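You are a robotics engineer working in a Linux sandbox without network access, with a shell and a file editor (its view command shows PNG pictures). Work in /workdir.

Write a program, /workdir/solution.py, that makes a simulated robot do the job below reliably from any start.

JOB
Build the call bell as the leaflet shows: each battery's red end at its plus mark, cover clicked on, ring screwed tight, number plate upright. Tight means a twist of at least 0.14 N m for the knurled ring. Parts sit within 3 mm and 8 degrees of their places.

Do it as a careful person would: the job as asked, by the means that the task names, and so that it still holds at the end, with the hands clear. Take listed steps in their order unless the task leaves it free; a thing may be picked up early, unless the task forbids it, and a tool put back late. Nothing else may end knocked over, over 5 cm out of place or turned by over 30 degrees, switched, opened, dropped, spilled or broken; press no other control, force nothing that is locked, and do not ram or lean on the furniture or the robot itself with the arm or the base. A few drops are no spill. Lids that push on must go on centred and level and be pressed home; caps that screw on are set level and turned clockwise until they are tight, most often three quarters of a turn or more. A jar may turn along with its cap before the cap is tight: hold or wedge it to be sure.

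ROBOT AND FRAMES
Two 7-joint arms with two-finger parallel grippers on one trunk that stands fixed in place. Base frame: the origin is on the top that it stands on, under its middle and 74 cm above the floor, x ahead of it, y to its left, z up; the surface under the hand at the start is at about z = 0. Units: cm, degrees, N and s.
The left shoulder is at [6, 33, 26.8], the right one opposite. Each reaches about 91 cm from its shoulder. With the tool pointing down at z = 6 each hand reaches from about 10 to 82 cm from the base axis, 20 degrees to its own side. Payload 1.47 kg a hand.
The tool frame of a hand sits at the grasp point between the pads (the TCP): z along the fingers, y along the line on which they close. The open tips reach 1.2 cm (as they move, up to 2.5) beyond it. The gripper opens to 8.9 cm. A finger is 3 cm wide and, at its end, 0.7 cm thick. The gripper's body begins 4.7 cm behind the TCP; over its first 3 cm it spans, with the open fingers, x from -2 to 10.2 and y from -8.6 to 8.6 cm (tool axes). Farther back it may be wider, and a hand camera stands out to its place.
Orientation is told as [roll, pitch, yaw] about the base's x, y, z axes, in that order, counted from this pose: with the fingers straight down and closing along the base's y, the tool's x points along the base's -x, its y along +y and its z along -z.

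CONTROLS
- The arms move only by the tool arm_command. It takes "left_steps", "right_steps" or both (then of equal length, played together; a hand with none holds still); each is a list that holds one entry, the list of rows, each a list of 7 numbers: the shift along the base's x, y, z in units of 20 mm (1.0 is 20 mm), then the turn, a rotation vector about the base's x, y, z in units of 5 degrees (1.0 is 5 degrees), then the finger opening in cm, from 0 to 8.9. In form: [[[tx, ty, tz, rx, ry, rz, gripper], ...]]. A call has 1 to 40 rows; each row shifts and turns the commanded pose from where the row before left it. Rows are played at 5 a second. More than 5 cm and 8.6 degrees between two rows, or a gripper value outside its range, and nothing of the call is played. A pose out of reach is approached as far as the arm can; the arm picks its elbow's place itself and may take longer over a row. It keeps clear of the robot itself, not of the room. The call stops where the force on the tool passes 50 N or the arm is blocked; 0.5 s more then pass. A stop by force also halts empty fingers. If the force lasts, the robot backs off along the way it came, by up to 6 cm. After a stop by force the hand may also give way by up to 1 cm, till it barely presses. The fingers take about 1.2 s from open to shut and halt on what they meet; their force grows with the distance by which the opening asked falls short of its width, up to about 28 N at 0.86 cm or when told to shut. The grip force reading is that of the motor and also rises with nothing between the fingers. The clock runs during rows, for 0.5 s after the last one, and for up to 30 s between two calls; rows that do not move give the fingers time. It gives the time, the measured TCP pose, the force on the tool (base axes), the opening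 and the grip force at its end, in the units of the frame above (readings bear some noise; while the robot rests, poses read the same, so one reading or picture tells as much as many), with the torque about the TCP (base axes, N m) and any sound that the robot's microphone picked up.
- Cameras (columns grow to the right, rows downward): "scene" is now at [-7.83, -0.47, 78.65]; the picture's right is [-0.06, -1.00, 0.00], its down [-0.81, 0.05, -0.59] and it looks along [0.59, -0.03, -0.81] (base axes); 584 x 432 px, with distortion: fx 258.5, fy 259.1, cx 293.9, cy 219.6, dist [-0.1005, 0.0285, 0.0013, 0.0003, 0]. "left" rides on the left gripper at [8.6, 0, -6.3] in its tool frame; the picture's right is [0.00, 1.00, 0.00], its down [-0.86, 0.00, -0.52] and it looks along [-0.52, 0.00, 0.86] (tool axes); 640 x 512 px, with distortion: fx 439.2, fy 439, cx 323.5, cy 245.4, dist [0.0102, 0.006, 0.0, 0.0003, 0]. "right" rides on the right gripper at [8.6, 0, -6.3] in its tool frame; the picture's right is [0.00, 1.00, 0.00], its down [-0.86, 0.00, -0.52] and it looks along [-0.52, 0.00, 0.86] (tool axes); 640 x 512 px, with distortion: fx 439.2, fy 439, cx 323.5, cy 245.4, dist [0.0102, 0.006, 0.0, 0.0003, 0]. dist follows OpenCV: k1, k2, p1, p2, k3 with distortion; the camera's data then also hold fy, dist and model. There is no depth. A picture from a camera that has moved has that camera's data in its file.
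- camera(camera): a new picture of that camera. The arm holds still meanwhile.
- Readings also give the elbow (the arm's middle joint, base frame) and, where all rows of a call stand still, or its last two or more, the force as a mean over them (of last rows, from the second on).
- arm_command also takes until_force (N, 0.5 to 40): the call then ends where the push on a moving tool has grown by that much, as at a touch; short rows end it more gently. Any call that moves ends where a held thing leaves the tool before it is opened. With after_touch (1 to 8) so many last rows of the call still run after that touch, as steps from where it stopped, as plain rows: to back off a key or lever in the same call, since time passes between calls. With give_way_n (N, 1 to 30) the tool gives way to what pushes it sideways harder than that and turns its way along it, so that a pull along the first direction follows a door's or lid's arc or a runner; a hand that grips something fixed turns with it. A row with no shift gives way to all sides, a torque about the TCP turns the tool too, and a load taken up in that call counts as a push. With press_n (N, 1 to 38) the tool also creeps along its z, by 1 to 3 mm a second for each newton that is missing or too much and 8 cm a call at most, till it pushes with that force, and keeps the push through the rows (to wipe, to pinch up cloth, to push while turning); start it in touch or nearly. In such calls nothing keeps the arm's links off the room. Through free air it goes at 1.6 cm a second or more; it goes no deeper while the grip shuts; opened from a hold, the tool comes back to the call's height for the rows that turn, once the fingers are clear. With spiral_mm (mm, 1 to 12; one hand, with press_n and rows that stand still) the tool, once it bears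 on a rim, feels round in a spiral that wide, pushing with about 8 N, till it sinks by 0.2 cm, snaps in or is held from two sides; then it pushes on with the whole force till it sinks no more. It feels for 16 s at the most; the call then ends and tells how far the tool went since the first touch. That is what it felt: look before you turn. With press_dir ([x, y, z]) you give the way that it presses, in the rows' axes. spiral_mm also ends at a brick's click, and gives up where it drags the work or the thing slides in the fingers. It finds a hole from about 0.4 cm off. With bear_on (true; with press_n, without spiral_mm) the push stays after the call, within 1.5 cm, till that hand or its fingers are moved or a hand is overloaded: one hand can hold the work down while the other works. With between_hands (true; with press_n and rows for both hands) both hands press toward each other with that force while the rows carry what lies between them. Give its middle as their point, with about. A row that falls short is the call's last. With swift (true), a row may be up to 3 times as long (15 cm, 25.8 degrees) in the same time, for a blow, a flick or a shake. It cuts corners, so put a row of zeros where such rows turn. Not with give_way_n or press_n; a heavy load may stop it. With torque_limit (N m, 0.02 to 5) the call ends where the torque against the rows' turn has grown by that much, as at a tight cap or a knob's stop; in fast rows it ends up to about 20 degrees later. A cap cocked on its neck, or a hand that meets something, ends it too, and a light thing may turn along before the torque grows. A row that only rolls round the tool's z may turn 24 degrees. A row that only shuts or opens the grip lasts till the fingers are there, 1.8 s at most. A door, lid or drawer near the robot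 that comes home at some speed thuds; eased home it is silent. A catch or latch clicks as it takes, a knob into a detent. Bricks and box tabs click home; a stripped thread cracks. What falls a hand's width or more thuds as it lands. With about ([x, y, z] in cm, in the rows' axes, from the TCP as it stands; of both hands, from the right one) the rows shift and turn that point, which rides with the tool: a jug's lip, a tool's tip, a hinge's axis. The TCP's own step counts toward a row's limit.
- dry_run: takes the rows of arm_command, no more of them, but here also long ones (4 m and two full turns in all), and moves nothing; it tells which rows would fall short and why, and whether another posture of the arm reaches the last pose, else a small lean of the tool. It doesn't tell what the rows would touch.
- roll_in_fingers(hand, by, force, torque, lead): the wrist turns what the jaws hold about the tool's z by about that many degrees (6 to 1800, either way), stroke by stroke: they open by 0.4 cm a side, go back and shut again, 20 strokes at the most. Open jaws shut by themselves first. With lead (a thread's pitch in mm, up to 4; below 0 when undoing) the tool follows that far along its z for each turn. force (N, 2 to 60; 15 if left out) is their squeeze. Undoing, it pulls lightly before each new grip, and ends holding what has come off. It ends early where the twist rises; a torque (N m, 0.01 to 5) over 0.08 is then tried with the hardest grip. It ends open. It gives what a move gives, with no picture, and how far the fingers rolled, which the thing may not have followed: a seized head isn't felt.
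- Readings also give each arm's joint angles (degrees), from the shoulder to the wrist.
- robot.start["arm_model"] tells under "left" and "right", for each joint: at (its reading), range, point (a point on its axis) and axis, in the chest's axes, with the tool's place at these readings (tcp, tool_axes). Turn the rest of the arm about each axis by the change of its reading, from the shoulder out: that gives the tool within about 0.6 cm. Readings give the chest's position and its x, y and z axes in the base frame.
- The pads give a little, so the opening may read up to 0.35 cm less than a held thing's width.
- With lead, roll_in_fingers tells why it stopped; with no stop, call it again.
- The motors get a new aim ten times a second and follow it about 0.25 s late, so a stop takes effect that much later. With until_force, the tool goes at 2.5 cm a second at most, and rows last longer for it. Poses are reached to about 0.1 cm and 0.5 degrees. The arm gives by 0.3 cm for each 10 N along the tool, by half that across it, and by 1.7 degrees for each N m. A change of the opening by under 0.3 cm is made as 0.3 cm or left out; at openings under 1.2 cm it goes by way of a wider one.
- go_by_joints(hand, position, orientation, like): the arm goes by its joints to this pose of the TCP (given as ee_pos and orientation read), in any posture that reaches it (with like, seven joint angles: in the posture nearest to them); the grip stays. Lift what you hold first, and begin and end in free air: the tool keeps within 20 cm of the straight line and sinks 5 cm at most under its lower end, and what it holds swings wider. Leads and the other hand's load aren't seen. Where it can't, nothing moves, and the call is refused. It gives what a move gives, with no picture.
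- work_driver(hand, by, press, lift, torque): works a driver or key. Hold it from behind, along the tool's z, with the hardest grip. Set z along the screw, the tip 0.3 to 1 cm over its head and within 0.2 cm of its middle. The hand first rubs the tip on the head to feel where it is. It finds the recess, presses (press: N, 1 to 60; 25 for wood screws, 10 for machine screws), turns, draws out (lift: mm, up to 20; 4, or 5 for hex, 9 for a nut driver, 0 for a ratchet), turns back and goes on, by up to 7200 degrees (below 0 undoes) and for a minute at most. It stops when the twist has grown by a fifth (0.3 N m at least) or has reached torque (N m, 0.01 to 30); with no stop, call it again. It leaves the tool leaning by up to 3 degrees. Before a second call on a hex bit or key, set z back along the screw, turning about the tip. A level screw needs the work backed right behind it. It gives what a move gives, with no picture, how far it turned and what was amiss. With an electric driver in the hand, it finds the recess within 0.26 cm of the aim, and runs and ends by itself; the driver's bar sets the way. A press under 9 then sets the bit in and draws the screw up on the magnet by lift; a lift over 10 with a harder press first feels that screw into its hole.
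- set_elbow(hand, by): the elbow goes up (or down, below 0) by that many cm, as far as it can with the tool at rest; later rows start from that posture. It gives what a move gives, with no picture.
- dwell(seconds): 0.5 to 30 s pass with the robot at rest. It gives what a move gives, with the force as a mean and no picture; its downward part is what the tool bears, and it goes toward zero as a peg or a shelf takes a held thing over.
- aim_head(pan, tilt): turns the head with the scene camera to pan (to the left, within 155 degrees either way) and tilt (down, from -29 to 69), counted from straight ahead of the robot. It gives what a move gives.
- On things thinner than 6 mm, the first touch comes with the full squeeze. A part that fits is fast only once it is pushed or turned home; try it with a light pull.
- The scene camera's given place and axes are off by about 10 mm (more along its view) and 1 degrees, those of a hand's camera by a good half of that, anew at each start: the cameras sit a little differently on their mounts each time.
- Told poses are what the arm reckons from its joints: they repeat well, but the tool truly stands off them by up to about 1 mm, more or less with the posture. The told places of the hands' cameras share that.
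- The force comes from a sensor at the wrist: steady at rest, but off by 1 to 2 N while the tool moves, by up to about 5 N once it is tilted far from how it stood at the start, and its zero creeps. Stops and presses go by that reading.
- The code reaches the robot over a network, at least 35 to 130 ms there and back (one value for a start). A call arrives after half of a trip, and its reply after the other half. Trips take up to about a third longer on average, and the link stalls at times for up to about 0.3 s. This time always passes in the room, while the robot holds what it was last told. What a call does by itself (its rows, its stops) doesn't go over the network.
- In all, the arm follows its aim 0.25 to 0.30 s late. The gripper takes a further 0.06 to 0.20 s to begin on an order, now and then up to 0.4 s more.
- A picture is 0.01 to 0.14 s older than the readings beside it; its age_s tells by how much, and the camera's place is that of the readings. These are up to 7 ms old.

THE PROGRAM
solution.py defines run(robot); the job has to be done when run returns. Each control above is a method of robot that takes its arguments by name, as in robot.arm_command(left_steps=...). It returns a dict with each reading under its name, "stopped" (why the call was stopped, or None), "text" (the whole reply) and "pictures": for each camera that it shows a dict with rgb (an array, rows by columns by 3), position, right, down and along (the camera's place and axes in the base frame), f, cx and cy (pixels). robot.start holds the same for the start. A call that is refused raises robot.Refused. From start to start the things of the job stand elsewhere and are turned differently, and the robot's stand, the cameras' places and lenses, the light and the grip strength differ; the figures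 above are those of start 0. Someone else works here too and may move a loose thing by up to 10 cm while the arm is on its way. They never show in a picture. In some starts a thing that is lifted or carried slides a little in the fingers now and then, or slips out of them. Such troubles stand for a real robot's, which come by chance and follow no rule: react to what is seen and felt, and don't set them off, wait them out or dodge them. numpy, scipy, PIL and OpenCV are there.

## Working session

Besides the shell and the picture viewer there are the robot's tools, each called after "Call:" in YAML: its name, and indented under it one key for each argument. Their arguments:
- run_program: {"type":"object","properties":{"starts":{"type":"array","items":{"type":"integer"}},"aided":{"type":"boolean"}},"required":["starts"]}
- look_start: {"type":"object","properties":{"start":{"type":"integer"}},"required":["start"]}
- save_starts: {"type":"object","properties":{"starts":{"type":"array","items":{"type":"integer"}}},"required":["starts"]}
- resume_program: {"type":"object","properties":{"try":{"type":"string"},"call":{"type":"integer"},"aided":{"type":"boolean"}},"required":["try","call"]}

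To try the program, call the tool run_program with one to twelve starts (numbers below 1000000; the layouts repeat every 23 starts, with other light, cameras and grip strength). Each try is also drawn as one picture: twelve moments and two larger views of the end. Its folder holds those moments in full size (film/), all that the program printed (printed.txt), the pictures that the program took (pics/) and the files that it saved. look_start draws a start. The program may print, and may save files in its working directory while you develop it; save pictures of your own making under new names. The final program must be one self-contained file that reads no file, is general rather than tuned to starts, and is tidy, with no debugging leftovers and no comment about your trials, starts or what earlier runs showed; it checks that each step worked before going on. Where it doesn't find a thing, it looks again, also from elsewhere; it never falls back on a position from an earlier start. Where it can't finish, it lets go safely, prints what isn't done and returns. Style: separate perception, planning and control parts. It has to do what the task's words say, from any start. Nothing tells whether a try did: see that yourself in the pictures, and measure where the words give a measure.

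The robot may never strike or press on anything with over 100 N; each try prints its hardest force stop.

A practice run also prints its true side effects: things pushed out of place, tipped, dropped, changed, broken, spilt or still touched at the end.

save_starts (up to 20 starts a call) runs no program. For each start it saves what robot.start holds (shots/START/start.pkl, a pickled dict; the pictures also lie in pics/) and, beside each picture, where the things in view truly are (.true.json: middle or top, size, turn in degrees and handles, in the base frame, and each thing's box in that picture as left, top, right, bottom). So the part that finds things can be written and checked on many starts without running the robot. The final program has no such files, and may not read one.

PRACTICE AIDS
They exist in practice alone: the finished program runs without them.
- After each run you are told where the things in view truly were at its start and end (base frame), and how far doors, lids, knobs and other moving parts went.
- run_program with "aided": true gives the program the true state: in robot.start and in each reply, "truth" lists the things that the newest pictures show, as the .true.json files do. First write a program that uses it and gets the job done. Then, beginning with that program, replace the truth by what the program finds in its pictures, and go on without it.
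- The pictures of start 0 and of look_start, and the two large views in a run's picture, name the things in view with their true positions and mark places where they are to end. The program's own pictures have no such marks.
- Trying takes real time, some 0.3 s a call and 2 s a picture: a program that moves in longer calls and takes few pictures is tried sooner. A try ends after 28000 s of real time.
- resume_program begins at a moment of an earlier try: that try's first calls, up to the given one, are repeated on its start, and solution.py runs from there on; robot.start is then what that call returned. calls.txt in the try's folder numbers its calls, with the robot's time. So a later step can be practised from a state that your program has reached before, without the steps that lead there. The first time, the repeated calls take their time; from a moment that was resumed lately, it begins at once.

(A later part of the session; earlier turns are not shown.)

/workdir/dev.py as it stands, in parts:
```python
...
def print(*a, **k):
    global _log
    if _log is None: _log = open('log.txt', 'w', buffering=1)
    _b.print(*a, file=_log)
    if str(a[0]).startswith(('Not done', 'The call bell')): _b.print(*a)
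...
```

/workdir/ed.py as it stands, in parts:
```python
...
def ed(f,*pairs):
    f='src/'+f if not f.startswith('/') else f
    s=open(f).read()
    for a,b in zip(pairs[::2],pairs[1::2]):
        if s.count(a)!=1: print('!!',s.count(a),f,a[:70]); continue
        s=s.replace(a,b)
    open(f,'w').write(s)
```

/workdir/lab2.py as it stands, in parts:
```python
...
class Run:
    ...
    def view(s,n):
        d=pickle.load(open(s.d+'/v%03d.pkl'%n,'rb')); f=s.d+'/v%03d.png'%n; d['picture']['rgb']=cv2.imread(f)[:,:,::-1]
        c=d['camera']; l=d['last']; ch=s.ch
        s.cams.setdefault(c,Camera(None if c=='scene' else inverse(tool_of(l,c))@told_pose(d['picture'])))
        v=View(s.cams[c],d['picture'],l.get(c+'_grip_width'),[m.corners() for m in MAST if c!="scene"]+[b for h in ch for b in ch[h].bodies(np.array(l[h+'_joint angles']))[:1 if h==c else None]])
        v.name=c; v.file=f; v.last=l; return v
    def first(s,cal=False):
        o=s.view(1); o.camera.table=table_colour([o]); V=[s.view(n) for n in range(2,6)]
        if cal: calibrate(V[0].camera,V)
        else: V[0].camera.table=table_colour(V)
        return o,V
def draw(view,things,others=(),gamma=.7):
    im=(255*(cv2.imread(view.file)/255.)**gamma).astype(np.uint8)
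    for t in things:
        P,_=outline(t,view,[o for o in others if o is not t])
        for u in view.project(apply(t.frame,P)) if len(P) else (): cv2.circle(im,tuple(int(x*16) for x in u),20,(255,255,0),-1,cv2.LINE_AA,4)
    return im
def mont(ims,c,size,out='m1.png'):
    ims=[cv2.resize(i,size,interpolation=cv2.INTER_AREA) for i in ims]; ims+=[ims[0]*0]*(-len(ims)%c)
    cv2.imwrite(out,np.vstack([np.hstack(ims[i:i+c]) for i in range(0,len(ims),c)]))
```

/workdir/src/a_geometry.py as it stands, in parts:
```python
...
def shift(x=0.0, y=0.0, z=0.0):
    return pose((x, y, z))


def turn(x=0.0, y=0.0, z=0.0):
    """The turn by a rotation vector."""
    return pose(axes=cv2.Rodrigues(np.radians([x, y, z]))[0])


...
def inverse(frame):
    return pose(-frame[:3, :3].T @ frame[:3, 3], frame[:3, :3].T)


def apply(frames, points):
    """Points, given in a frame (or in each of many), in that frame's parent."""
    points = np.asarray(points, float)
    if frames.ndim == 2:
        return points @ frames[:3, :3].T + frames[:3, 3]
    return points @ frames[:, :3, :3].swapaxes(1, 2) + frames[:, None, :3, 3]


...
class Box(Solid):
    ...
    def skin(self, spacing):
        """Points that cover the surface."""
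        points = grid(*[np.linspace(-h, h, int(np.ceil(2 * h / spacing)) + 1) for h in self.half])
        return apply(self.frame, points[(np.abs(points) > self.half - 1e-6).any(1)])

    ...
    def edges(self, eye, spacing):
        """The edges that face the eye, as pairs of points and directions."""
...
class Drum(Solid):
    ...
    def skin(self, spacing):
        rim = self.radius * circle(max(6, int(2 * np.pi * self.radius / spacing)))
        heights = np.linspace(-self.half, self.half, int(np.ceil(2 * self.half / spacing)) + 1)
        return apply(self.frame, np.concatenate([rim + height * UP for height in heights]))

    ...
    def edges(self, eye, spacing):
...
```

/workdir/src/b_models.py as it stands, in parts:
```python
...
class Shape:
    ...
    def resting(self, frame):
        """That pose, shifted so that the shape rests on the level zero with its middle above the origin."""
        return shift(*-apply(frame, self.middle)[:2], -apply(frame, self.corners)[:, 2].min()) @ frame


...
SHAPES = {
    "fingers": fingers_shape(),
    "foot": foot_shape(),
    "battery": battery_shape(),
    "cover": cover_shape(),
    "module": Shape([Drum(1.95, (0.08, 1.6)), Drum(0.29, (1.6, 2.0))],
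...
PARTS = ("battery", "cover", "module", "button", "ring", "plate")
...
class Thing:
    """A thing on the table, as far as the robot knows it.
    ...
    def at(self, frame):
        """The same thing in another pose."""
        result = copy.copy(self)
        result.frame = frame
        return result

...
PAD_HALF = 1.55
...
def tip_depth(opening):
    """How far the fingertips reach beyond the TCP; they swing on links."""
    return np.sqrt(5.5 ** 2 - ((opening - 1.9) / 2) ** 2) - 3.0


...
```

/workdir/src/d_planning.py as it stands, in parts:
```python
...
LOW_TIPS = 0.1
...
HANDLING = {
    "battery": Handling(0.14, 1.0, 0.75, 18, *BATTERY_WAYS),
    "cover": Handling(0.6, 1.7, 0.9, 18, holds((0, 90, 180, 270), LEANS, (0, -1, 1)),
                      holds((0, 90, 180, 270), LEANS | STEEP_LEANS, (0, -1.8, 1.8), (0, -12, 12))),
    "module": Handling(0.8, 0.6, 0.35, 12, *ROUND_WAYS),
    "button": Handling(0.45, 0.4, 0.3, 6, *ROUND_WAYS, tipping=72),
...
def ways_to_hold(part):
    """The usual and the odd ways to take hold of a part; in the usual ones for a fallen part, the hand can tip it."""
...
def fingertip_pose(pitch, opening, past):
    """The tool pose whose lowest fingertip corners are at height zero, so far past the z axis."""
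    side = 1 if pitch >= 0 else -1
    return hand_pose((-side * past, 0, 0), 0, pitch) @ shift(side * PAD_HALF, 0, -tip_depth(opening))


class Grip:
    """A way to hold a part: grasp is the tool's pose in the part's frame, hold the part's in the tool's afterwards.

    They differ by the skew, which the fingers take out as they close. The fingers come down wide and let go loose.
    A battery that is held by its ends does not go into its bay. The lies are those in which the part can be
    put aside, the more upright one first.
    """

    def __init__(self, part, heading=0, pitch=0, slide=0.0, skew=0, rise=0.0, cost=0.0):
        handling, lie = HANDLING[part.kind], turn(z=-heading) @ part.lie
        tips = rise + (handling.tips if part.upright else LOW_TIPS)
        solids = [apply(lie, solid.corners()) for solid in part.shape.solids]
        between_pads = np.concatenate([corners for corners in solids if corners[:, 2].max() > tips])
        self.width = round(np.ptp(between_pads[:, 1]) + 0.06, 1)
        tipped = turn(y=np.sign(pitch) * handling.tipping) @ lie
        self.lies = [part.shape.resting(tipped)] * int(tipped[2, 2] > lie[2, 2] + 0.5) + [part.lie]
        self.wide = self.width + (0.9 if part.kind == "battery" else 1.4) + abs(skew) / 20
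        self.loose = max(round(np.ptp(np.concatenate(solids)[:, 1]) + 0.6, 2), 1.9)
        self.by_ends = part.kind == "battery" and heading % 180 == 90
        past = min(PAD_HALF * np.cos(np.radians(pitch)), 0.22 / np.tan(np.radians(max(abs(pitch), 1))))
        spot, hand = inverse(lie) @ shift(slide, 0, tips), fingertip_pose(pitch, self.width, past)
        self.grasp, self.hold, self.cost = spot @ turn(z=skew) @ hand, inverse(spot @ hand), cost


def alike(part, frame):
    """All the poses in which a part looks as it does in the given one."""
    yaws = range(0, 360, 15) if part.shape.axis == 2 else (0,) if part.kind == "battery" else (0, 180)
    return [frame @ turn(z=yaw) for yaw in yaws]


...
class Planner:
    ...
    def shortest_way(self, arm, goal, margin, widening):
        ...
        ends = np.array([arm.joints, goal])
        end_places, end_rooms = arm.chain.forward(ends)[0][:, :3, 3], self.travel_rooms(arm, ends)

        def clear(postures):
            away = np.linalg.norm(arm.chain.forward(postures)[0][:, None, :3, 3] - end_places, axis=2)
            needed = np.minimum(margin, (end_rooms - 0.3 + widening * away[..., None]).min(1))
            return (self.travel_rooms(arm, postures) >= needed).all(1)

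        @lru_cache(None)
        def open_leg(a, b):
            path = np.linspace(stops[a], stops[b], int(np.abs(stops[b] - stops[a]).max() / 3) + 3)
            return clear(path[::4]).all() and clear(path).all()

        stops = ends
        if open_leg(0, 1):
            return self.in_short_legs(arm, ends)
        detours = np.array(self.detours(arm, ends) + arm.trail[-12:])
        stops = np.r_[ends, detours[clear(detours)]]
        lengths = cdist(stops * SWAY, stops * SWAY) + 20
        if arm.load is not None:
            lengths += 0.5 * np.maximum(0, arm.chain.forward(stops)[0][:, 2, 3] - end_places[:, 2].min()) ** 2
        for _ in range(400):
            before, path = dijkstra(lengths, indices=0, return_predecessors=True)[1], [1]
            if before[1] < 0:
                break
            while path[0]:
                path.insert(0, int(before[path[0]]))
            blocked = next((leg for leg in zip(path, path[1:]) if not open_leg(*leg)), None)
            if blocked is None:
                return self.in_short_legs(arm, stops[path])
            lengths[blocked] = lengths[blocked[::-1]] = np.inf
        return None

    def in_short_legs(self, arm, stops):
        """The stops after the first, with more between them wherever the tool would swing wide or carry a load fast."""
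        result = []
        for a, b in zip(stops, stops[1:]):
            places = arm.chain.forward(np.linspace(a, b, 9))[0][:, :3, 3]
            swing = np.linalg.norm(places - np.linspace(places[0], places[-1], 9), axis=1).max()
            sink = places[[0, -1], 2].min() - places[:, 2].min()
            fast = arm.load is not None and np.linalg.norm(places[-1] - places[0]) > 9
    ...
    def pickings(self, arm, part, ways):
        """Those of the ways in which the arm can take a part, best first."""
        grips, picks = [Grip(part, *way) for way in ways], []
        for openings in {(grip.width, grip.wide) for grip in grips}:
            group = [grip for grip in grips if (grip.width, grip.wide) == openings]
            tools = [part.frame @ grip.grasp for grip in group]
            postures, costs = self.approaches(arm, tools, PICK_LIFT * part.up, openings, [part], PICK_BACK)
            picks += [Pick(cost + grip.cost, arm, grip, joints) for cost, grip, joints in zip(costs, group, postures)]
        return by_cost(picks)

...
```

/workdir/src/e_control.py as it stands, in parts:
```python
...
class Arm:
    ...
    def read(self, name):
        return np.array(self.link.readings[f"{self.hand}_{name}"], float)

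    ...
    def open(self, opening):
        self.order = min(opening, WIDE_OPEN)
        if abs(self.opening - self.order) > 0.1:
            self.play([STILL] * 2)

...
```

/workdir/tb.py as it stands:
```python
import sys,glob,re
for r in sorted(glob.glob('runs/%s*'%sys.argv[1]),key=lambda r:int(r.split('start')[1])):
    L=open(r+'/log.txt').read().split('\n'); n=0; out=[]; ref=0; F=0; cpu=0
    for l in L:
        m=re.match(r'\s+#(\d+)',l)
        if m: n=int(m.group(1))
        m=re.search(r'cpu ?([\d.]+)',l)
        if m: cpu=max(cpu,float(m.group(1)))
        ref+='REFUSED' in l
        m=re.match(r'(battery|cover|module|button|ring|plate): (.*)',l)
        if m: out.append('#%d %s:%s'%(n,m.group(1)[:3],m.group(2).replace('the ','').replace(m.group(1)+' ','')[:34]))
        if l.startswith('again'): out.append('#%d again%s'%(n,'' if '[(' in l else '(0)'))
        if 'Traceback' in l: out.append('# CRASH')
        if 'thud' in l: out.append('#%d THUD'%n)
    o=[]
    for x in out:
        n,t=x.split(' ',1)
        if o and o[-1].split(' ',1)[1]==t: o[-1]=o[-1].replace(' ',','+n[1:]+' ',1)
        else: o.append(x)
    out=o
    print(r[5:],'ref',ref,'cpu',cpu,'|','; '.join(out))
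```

```bash
cd /workdir && rm -rf src_v10 && cp -r src src_v10 && python tb.py 040 | cut -c1-400; sed -n '/^locate module/,$p' runs/040_start190/log.txt | head -60 | cut -c1-230
```

```text
040_start190 ref 0 cpu 32.0 | #167 mod:slipped out of fingers; #181 mod:fingers did not close on it; #235 mod:slipped out of fingers; #236 THUD; #240,242,244,252,264,276,286,297,310 again(0)
040_start191 ref 1 cpu 12.9 | 
040_start192 ref 0 cpu 12.3 | #30 bat:fingers did not close on it; #34,36 again(0)
040_start193 ref 0 cpu 13.3 | 
040_start194 ref 0 cpu 13.0 | 
040_start202 ref 1 cpu 14.0 | 
040_start255 ref 0 cpu 13.7 | #253,267 but:it did not go into its seat
040_start257 ref 0 cpu 14.2 | #229 rin:is no longer where it was
040_start258 ref 0 cpu 13.2 | #41 bat:fingers met something on way down; #56 bat:right arm fell short; #82 bat:slipped out of fingers; #98 bat:fingers did not close on it
040_start267 ref 1 cpu 17.2 | #186 THUD; #186 bat:slipped out of fingers; #269,311,350,389 bat:it is not home yet; #411 bat:it did not go into its seat; #442 bat:it is not home yet
040_start271 ref 1 cpu 13.2 | 
040_start281 ref 9 cpu 13.2 | #39 bat:right arm fell short; #57 bat:slipped out of fingers; #137 bat:there is no clear way for right ar; #296 rin:slipped out of fingers
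locate module [74.56  9.13  2.04] yaw -101.4 tilt 0.0 [0.66 0.79]
   follow parts board [0.73 0.67 0.57] change [ 0.1  -0.09 -0.   -0.01  0.    0.07]
   misfit 22.24 -0.40 0.0
plans [('left', np.float64(3.8), 1.2), ('left', np.float64(3.8), 1.2), ('left', np.float64(4.0), 0.7), ('left', np.float64(4.1), 0.7)]
   #154 t255 cpu1.6 ar l [74.44, 12.12, 13.29] [0.1, -12.9, -90.0] F [0.3, 0.9, 0.1] Mz -0.01 w 5.41  
   #155 t257 cpu0.0 go l [74.56, 9.83, 10.5] [0.2, -11.9, -86.5] F [0.4, 0.7, 0.2] Mz -0.03 w 5.41 q [16, 60, -2, 47, 14, 69, 104] dq 3  
   #156 picture 40 left cpu 0.0
   check module 0.96 [ 0.01  0.01 -0.   -0.16  0.01  0.  ]
   #157 t260 cpu0.0 ar l [74.52, 9.19, 7.17] [-0.3, -12.5, -86.4] F [0.2, 1.0, 0.1] Mz -0.02 w 5.41 {'until_force': 12} 
   #158 t261 cpu0.0 ar l [74.55, 9.08, 7.26] [0.1, -11.9, -86.0] F [0.3, 0.8, 0.0] Mz -0.02 w 5.43 {'until_force': 12} 
   #159 t262 cpu0.0 ar l [74.54, 9.17, 7.26] [0.1, -11.9, -86.5] F [0.3, 0.7, 0.2] Mz -0.01 w 5.41 {'until_force': 12} 
   #160 t265 cpu0.0 ar l [74.53, 9.24, 4.47] [0.1, -12.4, -86.5] F [0.3, 0.8, 0.4] Mz -0.02 w 5.41 {'until_force': 5} 
   #161 t266 cpu0.0 ar l [74.56, 9.21, 4.49] [-0.2, -12.4, -86.5] F [0.7, 0.9, 0.9] Mz -0.03 w 3.87  
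   #162 picture 41 left cpu 0.0
   imprint module 411 338
   #163 t268 cpu0.1 ar l [74.61, 9.19, 7.27] [-0.2, -12.4, -86.5] F [0.3, 0.7, 0.0] Mz -0.01 w 3.87  
   placing 0.3
   #164 t269 cpu0.2 go l [74.5, 9.87, 10.23] [-0.2, -12.4, -86.5] F [0.4, 0.8, 0.1] Mz -0.02 w 3.87 q [16, 60, -2, 48, 14, 69, 104] dq 0  
   #165 t270 cpu0.0 go l [65.63, 10.36, 9.84] [0.2, -11.1, -114.6] F [0.4, 0.9, 0.0] Mz -0.02 w 3.87 q [17, 41, 0, 80, 12, 61, 76] dq 0  
   #166 t272 cpu0.0 go l [59.56, 11.23, 9.09] [-0.1, -11.5, -128.8] F [0.3, 0.5, -0.2] Mz -0.02 w 3.87 q [18, 32, 1, 95, 12, 57, 62] dq 0  
   #167 t272 cpu0.0 go l [59.58, 11.24, 9.17] [-0.1, -11.6, -128.7] F [0.1, 0.8, 0.3] Mz 0.0 w 0.0 q [18, 32, 1, 95, 12, 57, 62] dq 16  ['stopped (left hand): the held thing left the tool; the commanded pose is now the measured on
module: the module slipped out of the fingers
   #168 t274 cpu0.4 go l [59.84, 11.42, 12.6] [0.0, -0.3, -150.1] F [0.0, 0.2, 0.3] Mz 0.0 w 0.0 q [22, 27, 0, 98, 0, 55, 52] dq 0  
   #169 t276 cpu0.0 ar l [59.84, 11.38, 12.62] [0.1, -0.3, -150.0] F [0.0, 0.4, 0.4] Mz 0.0 w 4.0  
   #170 picture 42 left cpu 0.0
   #171 t278 cpu0.3 go l [61.6, 9.07, 12.22] [0.2, -13.1, 135.0] F [-0.4, 0.2, 0.4] Mz -0.02 w 4.0 q [24, 43, 1, 70, -5, 79, -18] dq 1  
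   #172 picture 43 left cpu 0.0
   follow foot [0.87 0.82 0.72] change [-0.05 -0.01  0.02 -0.01  0.    0.21]
locate module [61.28  3.91  1.06] yaw 117.4 tilt 164.5 [0.74 0.82]
   misfit 12.31 -1.38 164.5
plans [('left', np.float64(14.5), np.float64(4.0)), ('left', np.float64(14.7), np.float64(1.2)), ('left', np.float64(15.2), np.float64(2.1)), ('left', np.float64(15.5), np.float64(4.5))]
   #173 t309 cpu29.5 ar l [61.61, 9.11, 12.27] [0.1, -13.1, 135.1] F [-0.2, 0.1, 0.4] Mz -0.02 w 5.41  
   #174 t312 cpu0.5 go l [56.85, 3.86, 18.59] [-15.6, 46.7, 149.6] F [0.5, 0.3, 1.5] Mz -0.06 w 5.41 q [98, 27, -74, 133, -39, -9, 55] dq 8  
   #175 t314 cpu0.0 go l [56.87, 3.88, 8.56] [-15.8, 46.7, 149.6] F [0.3, 0.5, 1.6] Mz -0.07 w 5.41 q [91, 51, -68, 132, -36, -26, 68] dq 7  
   #176 picture 44 left cpu 0.0
   check module 0.89 [-0.01 -0.15  0.   -0.04 -0.1  -0.83]
   #177 t316 cpu0.0 ar l [59.26, 3.31, 6.56] [-16.1, 47.1, 148.9] F [0.3, 0.2, 1.5] Mz -0.03 w 5.41 {'until_force': 12} 
   #178 t319 cpu0.0 ar l [59.02, 4.04, 3.68] [-16.7, 46.8, 148.0] F [0.4, 0.4, 1.6] Mz -0.06 w 5.41 {'until_force': 5} 
   #179 t320 cpu0.0 ar l [59.01, 4.0, 3.74] [-16.7, 46.8, 148.0] F [0.5, 0.5, 1.5] Mz -0.08 w 0.0  
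   #180 t322 cpu0.0 ar l [59.01, 4.0, 3.74] [-16.7, 46.7, 148.0] F [0.3, 0.5, 1.4] Mz -0.08 w 5.36  
   #181 t324 cpu0.0 ar l [59.18, 3.39, 6.53] [-15.7, 46.9, 148.7] F [0.4, 0.5, 1.6] Mz -0.07 w 5.36  
module: the fingers did not close on it
   #182 t325 cpu0.4 go l [59.18, 3.31, 9.57] [-15.8, 46.8, 148.7] F [0.2, 0.3, 1.5] Mz -0.04 w 5.36 q [86, 49, -65, 127, -39, -24, 67] dq 1  
   #183 t328 cpu0.0 go l [31.27, 7.43, 29.4] [0.0, 15.0, 135.1] F [0.4, 0.7, 0.4] Mz -0.04 w 5.36 q [44, -36, 1, 142, 1, 58, 0] dq 1  
   #184 picture 45 left cpu 0.0
   #185 t330 cpu0.2 go l [20.4, -2.16, 25.59] [-0.1, -13.1, 44.9] F [-0.1, -0.1, 0.8] Mz -0.01 w 5.36 q [72, -14, 2, 126, -12, 74, -57] dq 2  
   #186 picture 46 left cpu 0.0
boards battery board 0.8289901260532457 [(array([30.66,  8.15,  0.48]), 0.8586100569472457)]
   follow battery board [0.78 0.72 0.62] change [ 0.02  0.1  -0.   -0.    0.   -0.01]
   #187 t333 cpu0.9 go l [64.95, 14.09, 29.06] [-0.1, 31.0, 165.1] F [-0.3, 0.1, 0.8] Mz -0.02 w 5.36 q [20, 7, -2, 110, -3, 32, 5] dq 1  
   #188 picture 47 left cpu 0.0
   #189 t336 cpu0.1 go l [64.52, -0.28, 26.06] [0.1, -13.0, 59.9] F [-0.3, -0.2, 0.7] Mz -0.01 w 5.36 q [34, 50, 2, 38, -14, 93, -86] dq 2  
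   #190 picture 48 left cpu 0.0
boards parts board 0.8016291881058819 [(array([71.71, 12.17,  0.99]), 0.8017012590100887)]
   follow parts board [0.73 0.68 0.58] change [ 0.01 -0.   -0.   -0.    0.   -0.01]
   #191 t339 cpu1.7 go l [61.35, 3.48, 12.65] [0.2, 0.1, 105.0] F [0.2, 0.5, 0.4] Mz -0.01 w 5.36 q [28, 36, 0, 83, 0, 61, -47] dq 0  
   #192 picture 49 left cpu 0.0
   #193 t342 cpu0.2 go l [58.73, 2.33, 12.3] [0.1, -13.0, 29.8] F [-0.1, 0.0, 0.8] Mz -0.01 w 5.36 q [33, 29, 0, 97, -16, 49, -107] dq 2  
   #194 picture 50 left cpu 0.0
locate module [62.5   3.16  1.11] yaw 46.9 tilt 163.0 [0.76 0.79]
```

```bash
cd /workdir && sed -n '/#194 picture/,/#240 /p' runs/040_start190/log.txt | grep -v "follow\|misfit" | sed 's/cpu[0-9.]* //; s/Mz [-0-9.]* //; s/{.until_force.: /uf/' | cut -c1-170; python - <<'E'
exec(open('lab2.py').read())
r=Run('040_start190'); mont([draw(r.view(n),[]) for n in (43,44,50,51,52,53,54,55)],4,(400,320))
E
```

```text
   #194 picture 50 left 0.0
locate module [62.5   3.16  1.11] yaw 46.9 tilt 163.0 [0.76 0.79]
plans [('left', np.float64(17.6), np.float64(3.8)), ('left', np.float64(17.7), 1.2), ('left', np.float64(17.9), np.float64(3.8)), ('left', np.float64(18.1), 1.9)]
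   #195 t376 go l [62.44, 3.11, 9.66] [-0.2, -10.1, -133.2] F [0.2, 0.7, 0.2] w 5.36 q [25, 44, -1, 76, 11, 65, 66] dq 2  
   #196 picture 51 left 0.0
   check module 0.81 [-0.05  0.04  0.   -0.08  0.07 -0.07]
   #197 t378 ar l [61.89, 2.68, 6.52] [0.1, -9.7, -132.8] F [0.2, 0.8, 0.2] w 5.36 uf12} 
   #198 t379 ar l [62.0, 2.69, 6.54] [0.2, -10.4, -133.4] F [0.3, 0.8, 0.1] w 5.36 uf12} 
   #199 t382 ar l [62.56, 3.29, 3.86] [-0.2, -10.1, -133.3] F [0.1, 0.7, 0.2] w 5.36 uf5} 
   #200 t383 ar l [62.56, 3.28, 3.88] [-0.2, -10.1, -133.3] F [0.1, 0.9, 0.6] w 3.87  
   #201 picture 52 left 0.0
   imprint module 230 226
   #202 t385 ar l [61.95, 2.73, 6.49] [0.1, -9.7, -132.8] F [0.3, 0.7, 0.0] w 3.87  
   placing inf
   #203 t388 go l [59.82, 2.43, 8.61] [0.1, -9.7, -132.8] F [0.3, 0.9, -0.2] w 3.87 q [26, 39, 1, 85, 10, 59, 68] dq 0  
   #204 t390 go l [63.58, 8.4, 9.22] [3.2, -1.6, -134.2] F [-0.1, 0.6, -0.2] w 3.87 q [22, 36, 0, 89, 3, 52, 66] dq 0  
   #205 t391 go l [66.36, 14.39, 10.13] [5.7, 6.2, -136.5] F [0.1, 0.2, 0.2] w 3.87 q [19, 33, -1, 95, -3, 44, 63] dq 0  
   #206 t392 go l [68.31, 19.85, 11.41] [7.4, 13.6, -139.2] F [0.2, 0.1, 0.2] w 3.87 q [15, 30, -2, 100, -10, 36, 60] dq 0  
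   #207 t393 go l [69.46, 24.81, 12.76] [7.8, 20.6, -142.9] F [-0.3, -0.2, 0.7] w 3.87 q [12, 27, -3, 105, -16, 29, 58] dq 0  
   #208 t394 go l [69.35, 32.74, 15.45] [6.7, 32.5, -152.7] F [-0.1, 0.0, 0.9] w 3.87 q [4, 20, -5, 116, -29, 13, 52] dq 1  
   #209 t396 go l [66.67, 37.54, 17.48] [2.5, 40.9, -166.5] F [-0.1, -0.5, 1.3] w 3.87 q [0, 14, -9, 126, -39, -2, 44] dq 4  
   #210 t397 go l [61.59, 39.3, 18.84] [-2.0, 46.1, 178.0] F [-0.1, -0.3, 1.1] w 3.87 q [-11, 8, -8, 135, -60, -16, 45] dq 2  
   #211 t398 go l [54.74, 38.13, 19.63] [-3.8, 50.4, 164.1] F [0.5, 0.4, 1.4] w 3.87 q [-16, 2, -12, 146, -70, -31, 37] dq 2  
   #212 t399 go l [46.65, 34.66, 20.92] [-2.9, 55.1, 151.7] F [0.8, 1.1, 1.0] w 3.87 q [-20, -5, -16, 156, -84, -45, 33] dq 5  
   #213 t400 go l [42.36, 32.31, 21.9] [-1.9, 58.8, 146.2] F [0.8, 1.2, 1.3] w 3.87 q [-30, -8, -12, 162, -90, -53, 29] dq 0  
   #214 t401 go l [37.97, 29.62, 23.22] [0.1, 63.3, 141.8] F [0.7, 1.9, 1.5] w 3.87 q [-31, -11, -15, 167, -97, -61, 27] dq 2  
   #215 t403 go l [39.57, 29.66, 15.93] [4.6, 66.1, 144.3] F [0.8, 1.7, 1.2] w 3.87 q [-33, 16, -10, 167, -82, -69, -1] dq 0  
   #216 t404 go l [39.4, 29.74, 11.28] [3.1, 65.4, 143.7] F [1.1, 1.7, 1.8] w 3.87 q [-33, 29, -8, 167, -74, -73, -14] dq 0  
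   #217 t405 go l [38.03, 29.64, 6.21] [0.1, 63.4, 142.0] F [0.8, 1.5, 1.4] w 3.87 q [-33, 43, -6, 167, -67, -77, -28] dq 0  
   #218 t407 ar l [37.92, 29.65, 4.35] [-0.6, 63.0, 140.9] F [0.9, 1.7, 1.2] w 3.87 uf4.5} 
   #219 t410 ar l [37.93, 29.64, 2.9] [0.0, 62.8, 141.3] F [0.9, 1.8, 1.8] w 3.87 uf4.5} ['stopped in row 12 (left hand): TOUCHt']
   #220 t411 ar l [37.93, 29.64, 2.9] [0.0, 62.8, 141.3] F [0.8, 1.6, 1.4] w 4.47  
   #221 t413 ar l [37.88, 29.63, 8.32] [0.0, 62.8, 141.4] F [0.8, 1.9, 1.1] w 4.47  
   #222 t415 go l [39.68, 29.77, 15.93] [4.5, 65.9, 144.5] F [0.8, 1.8, 1.2] w 4.47 q [-33, 16, -10, 167, -82, -69, 0] dq 0  
   #223 t418 go l [37.43, 28.7, 13.22] [0.1, 15.2, 165.0] F [-0.1, 0.0, 0.3] w 4.47 q [7, -33, 0, 169, 4, 29, -11] dq 0  
   #224 picture 53 left 0.0
   #225 t420 go l [39.2, 25.18, 13.14] [0.1, -12.8, 74.7] F [-0.5, -0.2, 0.5] w 4.47 q [21, -16, -2, 150, -18, 48, -73] dq 1  
   #226 picture 54 left 0.0
   level 0.66 0.66 tilt 90.1
locate module [40.05 28.    1.95] yaw 141.0 tilt 90.0 [0.66 0.7 ]
plans [('left', np.float64(7.3), np.float64(4.0)), ('left', np.float64(8.0), np.float64(4.0)), ('left', np.float64(8.4), np.float64(3.3)), ('left', np.float64(27.0), np.f
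   #227 t445 ar l [39.24, 25.19, 13.17] [-0.1, -12.8, 74.9] F [-0.5, -0.1, 0.4] w 5.41  
   #228 t450 go l [44.43, 24.52, 7.69] [-0.2, 59.1, -39.0] F [-1.4, 0.4, 1.1] w 5.41 q [28, 45, -8, 88, -11, 104, 164] dq 2  
   #229 picture 55 left 0.0
   check module 0.90 [-0.04 -0.02  0.    0.02  0.03 -0.21]
   #230 t452 ar l [42.1, 26.22, 6.08] [0.4, 58.8, -39.0] F [-1.1, 0.4, 1.1] w 5.41 uf12} 
   #231 t453 ar l [42.22, 26.2, 6.08] [-0.4, 59.1, -39.7] F [-1.4, 0.3, 1.1] w 5.41 uf12} 
   #232 t456 ar l [42.1, 26.19, 3.29] [0.3, 58.9, -39.1] F [-1.4, 0.5, 1.1] w 5.41 uf5} 
   #233 t458 ar l [42.1, 26.19, 3.29] [0.3, 58.9, -39.1] F [-1.6, 0.4, 1.2] w 3.59  
   #234 picture 56 left 0.0
   imprint module 384 254
   #235 t459 ar l [42.15, 26.18, 5.14] [0.4, 58.8, -39.0] F [-1.5, 0.2, 1.0] w 0.0  ['stopped in row 3 (left hand): the held thing left the tool; the commanded pose is no
module: the module slipped out of the fingers
   #236 t461 go l [44.02, 23.92, 11.13] [0.1, 31.2, -45.1] F [-0.9, 0.0, 0.4] w 0.0 q [23, 16, -2, 116, -12, 76, 161] dq 0  ['heard: thud']
   #237 t462 ar l [44.05, 23.91, 11.13] [0.1, 31.2, -45.0] F [-0.8, 0.1, 0.3] w 4.0  
   #238 picture 57 left 0.0
   #239 t465 go l [37.43, 29.47, 12.23] [-0.3, -13.1, -29.9] F [0.2, 0.3, 0.3] w 4.0 q [4, -29, 0, 166, 11, 31, 145] dq 0  
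   #240 picture 58 left 0.0
```

View /workdir/m1.png

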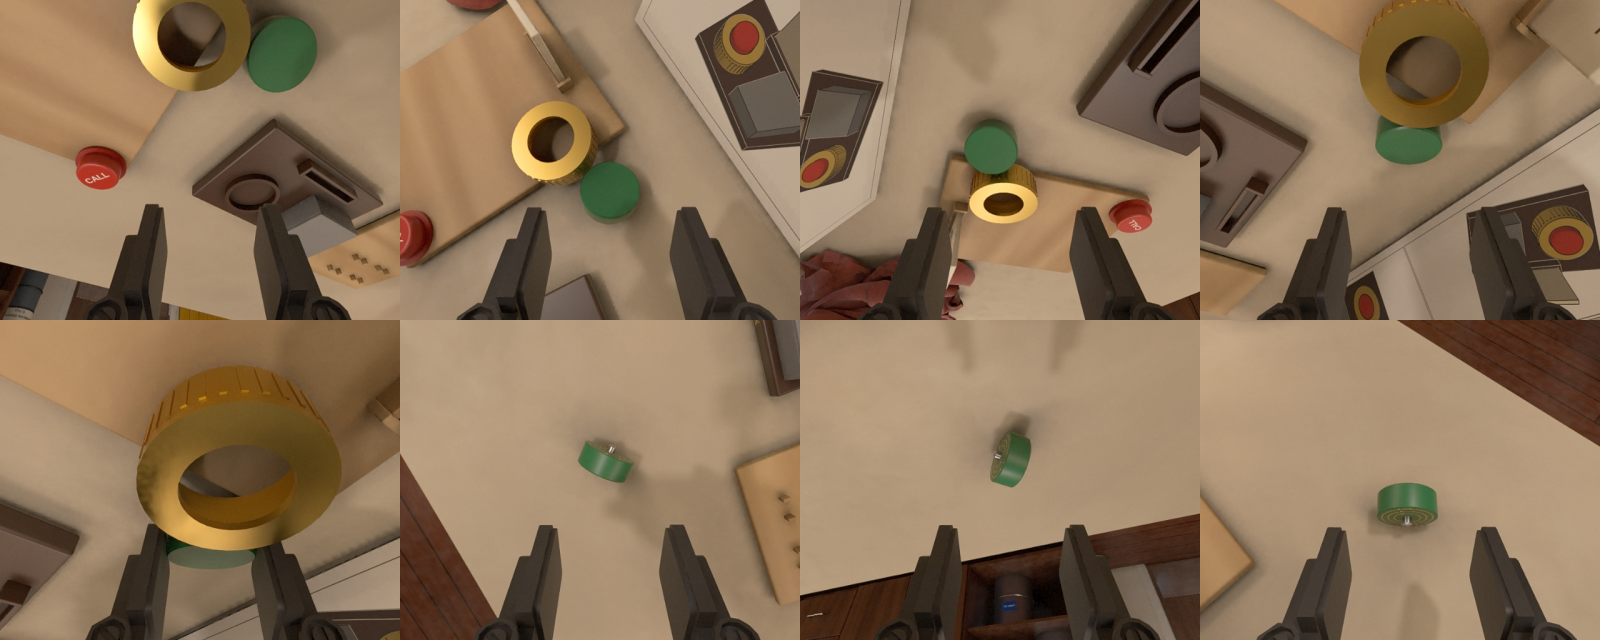

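```bash
cd /workdir && sed -n 179,195p src/a_geometry.py && cat > p1.py <<'E'
from ed import ed
ed('d_planning.py','''        self.grasp, self.hold, self.cost = spot @ turn(z=skew) @ hand, inverse(spot @ hand), cost
''','''        self.grasp, self.hold, self.cost = spot @ turn(z=skew) @ hand, inverse(spot @ hand), cost
        flank = apply(self.hold @ inverse(lie), between_pads[between_pads[:, 1] > between_pads[:, 1].max() - 0.01])
        x, _, z = np.linspace(flank[:, None], flank, 17).T
        self.bite = np.minimum(tip_depth(self.width) - z, PAD_HALF - np.abs(x)).max()
''')
E
python p1.py; cat > e70.py <<'E'
exec(open('lab2.py').read())
for k in PARTS:
    for i,lie in enumerate(SHAPES[k].lies):
        if k in('cover','plate') and i in(3,5): continue
        p=Thing(k,lie)
        for name,W in zip(('usual','odd'),ways_to_hold(p)):
            if not W: continue
            t=time.time(); b=np.array([Grip(p,*w).bite for w in W]); c=np.array([w[-1] for w in W])
            print(k,i,name,len(W),np.percentile(b,[0,10,25,50,100]),'<.3: %d  <.45: %d'%((b<.3).sum(),(b<.45).sum()),'%.1fs'%(time.time()-t), sorted({(w[0]%180 if k=='battery' else 0,w[1],float(w[2]),round(float(x),2)) for w,x in zip(W,b) if x<.3})[:7] if i==0 else '')
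import collections
D=collections.defaultdict(list)
for f in glob.glob('runs/0[34]*/log.txt')+glob.glob('runs/02[5-9]*/log.txt'):
    L=open(f).read().split('\n')
    for i,l in enumerate(L):
        if l.startswith('   imprint'):
            m=re.search(r' w ([\d.]+)',L[i-2])
            if m: D[l.split()[1]].append((round(float(m[1]),1),'left the tool' in L[i+1]))
for k in D: print(k,sorted(collections.Counter(D[k]).items()))
E
python e70.py
```

```text
class Drum(Solid):
    """A cylinder along z; it may have a bore, which shows at its top."""

    def __init__(self, radius, zs, centre=(0, 0), bore=0.0):
        super().__init__(shift(*centre, np.mean(zs)))
        self.radius, self.bore, self.half = radius, bore, abs(zs[1] - zs[0]) / 2

    def corners(self):
        rim = self.radius * circle(32)
        return apply(self.frame, np.r_[rim - self.half * UP, rim + self.half * UP])

    def skin(self, spacing):
        rim = self.radius * circle(max(6, int(2 * np.pi * self.radius / spacing)))
        heights = np.linspace(-self.half, self.half, int(np.ceil(2 * self.half / spacing)) + 1)
        return apply(self.frame, np.concatenate([rim + height * UP for height in heights]))

    def distance(self, points):
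battery 0 usual 154 [0.33 0.37 0.39 0.4  1.24] <.3: 0  <.45: 120 0.0s []
battery 0 odd 534 [0.33 0.37 0.39 0.4  1.23] <.3: 0  <.45: 450 0.1s []
cover 0 usual 96 [0.98 1.01 1.07 1.12 1.55] <.3: 0  <.45: 0 0.0s []
cover 0 odd 360 [0.98 1.   1.07 1.1  1.55] <.3: 0  <.45: 0 0.1s []
cover 1 usual 192 [0.91 0.95 1.01 1.21 1.52] <.3: 0  <.45: 0 0.0s 
cover 1 odd 64 [0.91 1.01 1.04 1.37 1.55] <.3: 0  <.45: 0 0.0s 
cover 2 usual 48 [0.61 0.88 1.27 1.45 1.55] <.3: 0  <.45: 0 0.0s 
cover 2 odd 48 [1.06 1.12 1.35 1.5  1.55] <.3: 0  <.45: 0 0.0s 
cover 4 usual 48 [0.63 0.89 1.24 1.45 1.54] <.3: 0  <.45: 0 0.0s 
cover 4 odd 48 [1.02 1.1  1.35 1.5  1.55] <.3: 0  <.45: 0 0.0s 
module 0 usual 192 [0.23 0.33 0.47 0.54 0.8 ] <.3: 8  <.45: 48 0.0s [(0, 55, 0.0, 0.23)]
module 0 odd 240 [-0.49 -0.27 -0.1   0.14  0.8 ] <.3: 168  <.45: 200 0.0s [(0, -34, -0.7, 0.03), (0, -34, -0.7, 0.14), (0, -34, -0.7, 0.24), (0, -24, -0.7, 0.02), (0, -24, -0.7, 0.14), (0, -24, -0.7, 0.25), (0, 24, -0.7, 0.19)]
module 1 usual 1152 [-0.93 -0.4   0.03  0.44  1.32] <.3: 480  <.45: 592 0.2s 
module 1 odd 384 [0.47 0.69 0.86 1.02 1.55] <.3: 0  <.45: 0 0.1s 
module 2 usual 48 [-0.3   0.12  0.52  0.83  1.37] <.3: 8  <.45: 11 0.0s 
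module 2 odd 48 [0.86 0.89 1.05 1.23 1.55] <.3: 0  <.45: 0 0.0s 
button 0 usual 192 [0.36 0.46 0.6  0.7  0.99] <.3: 0  <.45: 16 0.0s []
button 0 odd 240 [-0.38 -0.2   0.03  0.27  0.95] <.3: 128  <.45: 168 0.0s [(0, -34, -0.7, 0.16), (0, -34, -0.7, 0.24), (0, -24, -0.7, 0.12), (0, -24, -0.7, 0.21), (0, 35, -0.7, 0.17), (0, 35, -0.7, 0.23), (0, 35, -0.7, 0.29)]
button 1 usual 1152 [-1.16 -0.67 -0.28  0.09  0.97] <.3: 776  <.45: 904 0.2s 
button 1 odd 384 [0.18 0.34 0.45 0.69 1.31] <.3: 24  <.45: 96 0.1s 
button 2 usual 48 [-1.32 -0.8  -0.38  0.01  1.15] <.3: 35  <.45: 38 0.0s 
button 2 odd 48 [-2.34 -2.02  0.46  0.66  1.24] <.3: 10  <.45: 12 0.0s 
ring 0 usual 192 [0.54 0.71 0.87 1.03 1.43] <.3: 0  <.45: 0 0.0s []
ring 0 odd 240 [-0.26  0.06  0.27  0.53  1.08] <.3: 64  <.45: 96 0.0s [(0, -24, -0.7, 0.23), (0, 46, -0.7, 0.21), (0, 55, -0.7, -0.03), (0, 55, -0.7, 0.12), (0, 55, -0.7, 0.27), (0, 64, -0.7, -0.26), (0, 64, -0.7, -0.1)]
ring 1 usual 1152 [-0.88 -0.28  0.13  0.55  1.51] <.3: 392  <.45: 496 0.2s 
ring 1 odd 384 [0.56 0.86 1.03 1.18 1.55] <.3: 0  <.45: 0 0.1s 
ring 2 usual 48 [0.48 0.73 1.05 1.4  1.55] <.3: 0  <.45: 0 0.0s 
ring 2 odd 48 [1.11 1.15 1.35 1.52 1.55] <.3: 0  <.45: 0 0.0s 
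plate 0 usual 16 [1.44 1.44 1.44 1.46 1.55] <.3: 0  <.45: 0 0.0s []
plate 1 usual 192 [-0.04  0.51  0.93  1.44  1.55] <.3: 12  <.45: 14 0.0s 
plate 1 odd 64 [1.27 1.43 1.49 1.53 1.55] <.3: 0  <.45: 0 0.0s 
plate 2 usual 24 [0.16 0.17 0.18 0.21 0.28] <.3: 24  <.45: 24 0.0s 
plate 2 odd 32 [0.16 0.17 0.18 0.27 0.38] <.3: 20  <.45: 32 0.0s 
plate 4 usual 48 [1.4  1.43 1.45 1.5  1.55] <.3: 0  <.45: 0 0.0s 
plate 4 odd 48 [0.99 1.15 1.35 1.48 1.55] <.3: 0  <.45: 0 0.0s 
battery [((1.3, False), 6), ((1.4, False), 272), ((1.4, True), 5), ((1.5, False), 1), ((5.0, False), 13)]
cover [((1.6, False), 2), ((2.0, False), 2), ((5.6, False), 77), ((6.4, False), 63), ((6.4, True), 1)]
module [((3.6, True), 1), ((3.8, False), 8), ((3.9, False), 119), ((4.1, False), 1)]
button [((3.0, False), 2), ((3.1, False), 64), ((3.2, False), 58), ((3.6, False), 6), ((3.8, False), 1)]
ring [((5.4, False), 35), ((5.4, True), 2), ((5.5, False), 56), ((5.6, False), 63), ((5.6, True), 2)]
plate [((0.5, False), 136), ((0.5, True), 1), ((5.8, False), 5)]
```

```bash
cd /workdir && cat > p1.py <<'E'
from ed import ed
s=open('src/d_planning.py').read()
a=s.index('class Grip:'); b=s.index('def alike(')
s=s[:a]+'''@lru_cache
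def fine_skin(shape):
    return np.concatenate([solid.skin(0.1) for solid in shape.solids])


class Grip:
    """A way to hold a part: grasp is the tool's pose in the part's frame, hold the part's in the tool's afterwards.

    They differ by the skew, which the fingers take out as they close. The fingers come down wide and let go loose.
    A grip is firm if the pads meet the part well inside their edges. A battery that is held by its ends does not
    go into its bay. The lies are those in which the part can be put aside, the more upright one first.
    """

    def __init__(self, part, heading=0, pitch=0, slide=0.0, skew=0, rise=0.0, cost=0.0):
        handling, lie = HANDLING[part.kind], turn(z=-heading) @ part.lie
        spot = inverse(lie) @ shift(slide, 0, rise + (handling.tips if part.upright else LOW_TIPS))
        past = min(PAD_HALF * np.cos(np.radians(pitch)), 0.22 / np.tan(np.radians(max(abs(pitch), 1))))
        x, y, z = apply(inverse(spot @ fingertip_pose(pitch, 0.0, past)), fine_skin(part.shape)).T
        inside = np.minimum(tip_depth(0.0) - z, PAD_HALF - np.abs(x))
        flank = y[inside > -0.1].max(initial=0.0)
        bite = 0.27 if part.upright else min(0.45, np.ptp(part.at(lie).heights) / 4)
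        self.firm = inside[y > flank - 0.002].max() > bite
        self.width = round(2 * flank + 0.06, 1)
        self.wide = self.width + (0.9 if part.kind == "battery" else 1.4) + abs(skew) / 20
        self.loose = max(round(np.ptp(y) + 0.6, 1), 1.9)
        self.by_ends = part.kind == "battery" and heading % 180 == 90
        tipped, hand = turn(y=np.sign(pitch) * handling.tipping) @ lie, fingertip_pose(pitch, self.width, past)
        self.lies = [part.shape.resting(tipped)] * int(tipped[2, 2] > lie[2, 2] + 0.5) + [part.lie]
        self.grasp, self.hold, self.cost = spot @ turn(z=skew) @ hand, inverse(spot @ hand), cost


'''+s[b:]
open('src/d_planning.py','w').write(s)
ed('d_planning.py','''        """Those of the ways in which the arm can take a part, best first."""
        grips, picks = [Grip(part, *way) for way in ways], []''','''        """Those of the ways in which the arm can take a part firmly, best first."""
        grips, picks = [grip for way in ways if (grip := Grip(part, *way)).firm], []''')
E
python p1.py; cat > e70.py <<'E'
exec(open('lab2.py').read())
import collections
for k in PARTS:
    for i,lie in enumerate(SHAPES[k].lies):
        if k in('cover','plate') and i in(3,5): continue
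        p=Thing(k,lie)
        for name,W in zip(('usual','odd'),ways_to_hold(p)):
            if not W: continue
            t=time.time(); G=[Grip(p,*w) for w in W]
            print(k,i,name,len(W),dict(collections.Counter((float(g.width),float(g.loose)) for g in G if g.firm)),'%.1fs'%(time.time()-t), ' '.join('%d/%.1f/%.1f:%.1f'%(w[1],w[2],w[4],g.width) for w,g in zip(W,G) if g.firm and w[0] in(0,180)) if i==2 and name=='usual' and k in('button',) else '')
E
python e70.py
```

```text
battery 0 usual 154 {(1.4, 2.0): 134, (4.9, 5.5): 20} 0.0s 
battery 0 odd 534 {(1.4, 2.0): 500, (4.9, 5.5): 34} 0.1s 
cover 0 usual 96 {(6.4, 7.0): 48, (5.6, 6.2): 48} 0.0s 
cover 0 odd 360 {(6.4, 7.0): 180, (5.6, 6.2): 180} 0.1s 
cover 1 usual 192 {(6.4, 7.0): 96, (5.6, 6.2): 96} 0.1s 
cover 1 odd 64 {(6.4, 7.0): 32, (5.6, 6.2): 32} 0.0s 
cover 2 usual 48 {(5.6, 6.2): 48} 0.0s 
cover 2 odd 48 {(5.6, 6.2): 32, (2.2, 2.8): 16} 0.0s 
cover 4 usual 48 {(6.4, 7.0): 48} 0.0s 
cover 4 odd 48 {(6.4, 7.0): 32, (2.2, 2.8): 16} 0.0s 
module 0 usual 192 {(4.0, 4.5): 192} 0.0s 
module 0 odd 240 {(4.0, 4.5): 78} 0.0s 
module 1 usual 1152 {(4.0, 4.5): 588} 0.2s 
module 1 odd 384 {(4.0, 4.5): 384} 0.1s 
module 2 usual 48 {(4.0, 4.5): 37} 0.0s 
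module 2 odd 48 {(4.0, 4.5): 32, (2.0, 2.5): 8, (1.2, 2.5): 6} 0.0s 
button 0 usual 192 {(3.2, 4.5): 192} 0.0s 
button 0 odd 240 {(3.2, 4.5): 114} 0.0s 
button 1 usual 1152 {(4.0, 4.5): 348} 0.2s 
button 1 odd 384 {(4.0, 4.5): 357} 0.1s 
button 2 usual 48 {(4.0, 4.5): 11} 0.0s 46/-0.0/0.0:4.0 55/-0.0/0.0:4.0 -27/0.0/0.0:4.0 -27/0.0/0.6:4.0 -27/0.5/0.0:4.0 -27/0.5/0.6:4.0 -27/0.8/0.0:4.0 -34/0.0/0.0:4.0 -34/0.0/0.6:4.0 -34/0.5/0.0:4.0 -34/0.8/0.0:4.0
button 2 odd 48 {(4.0, 4.5): 30, (2.3, 2.9): 7} 0.0s 
ring 0 usual 192 {(5.7, 6.2): 192} 0.0s 
ring 0 odd 240 {(5.7, 6.2): 192} 0.0s 
ring 1 usual 1152 {(5.7, 6.2): 693} 0.2s 
ring 1 odd 384 {(5.7, 6.2): 384} 0.1s 
ring 2 usual 48 {(5.7, 6.2): 48} 0.0s 
ring 2 odd 48 {(5.7, 6.2): 32, (2.2, 2.8): 16} 0.0s 
plate 0 usual 16 {(0.5, 1.9): 16} 0.0s 
plate 1 usual 192 {(0.5, 1.9): 96, (5.8, 6.4): 84} 0.0s 
plate 1 odd 64 {(0.5, 1.9): 32, (5.8, 6.4): 32} 0.0s 
plate 2 usual 24 {(5.8, 6.4): 24} 0.0s 
plate 2 odd 32 {(5.8, 6.4): 16, (6.0, 6.6): 16} 0.0s 
plate 4 usual 48 {(0.5, 1.9): 48} 0.0s 
plate 4 odd 48 {(0.5, 1.9): 32, (6.0, 6.6): 16} 0.0s 
```

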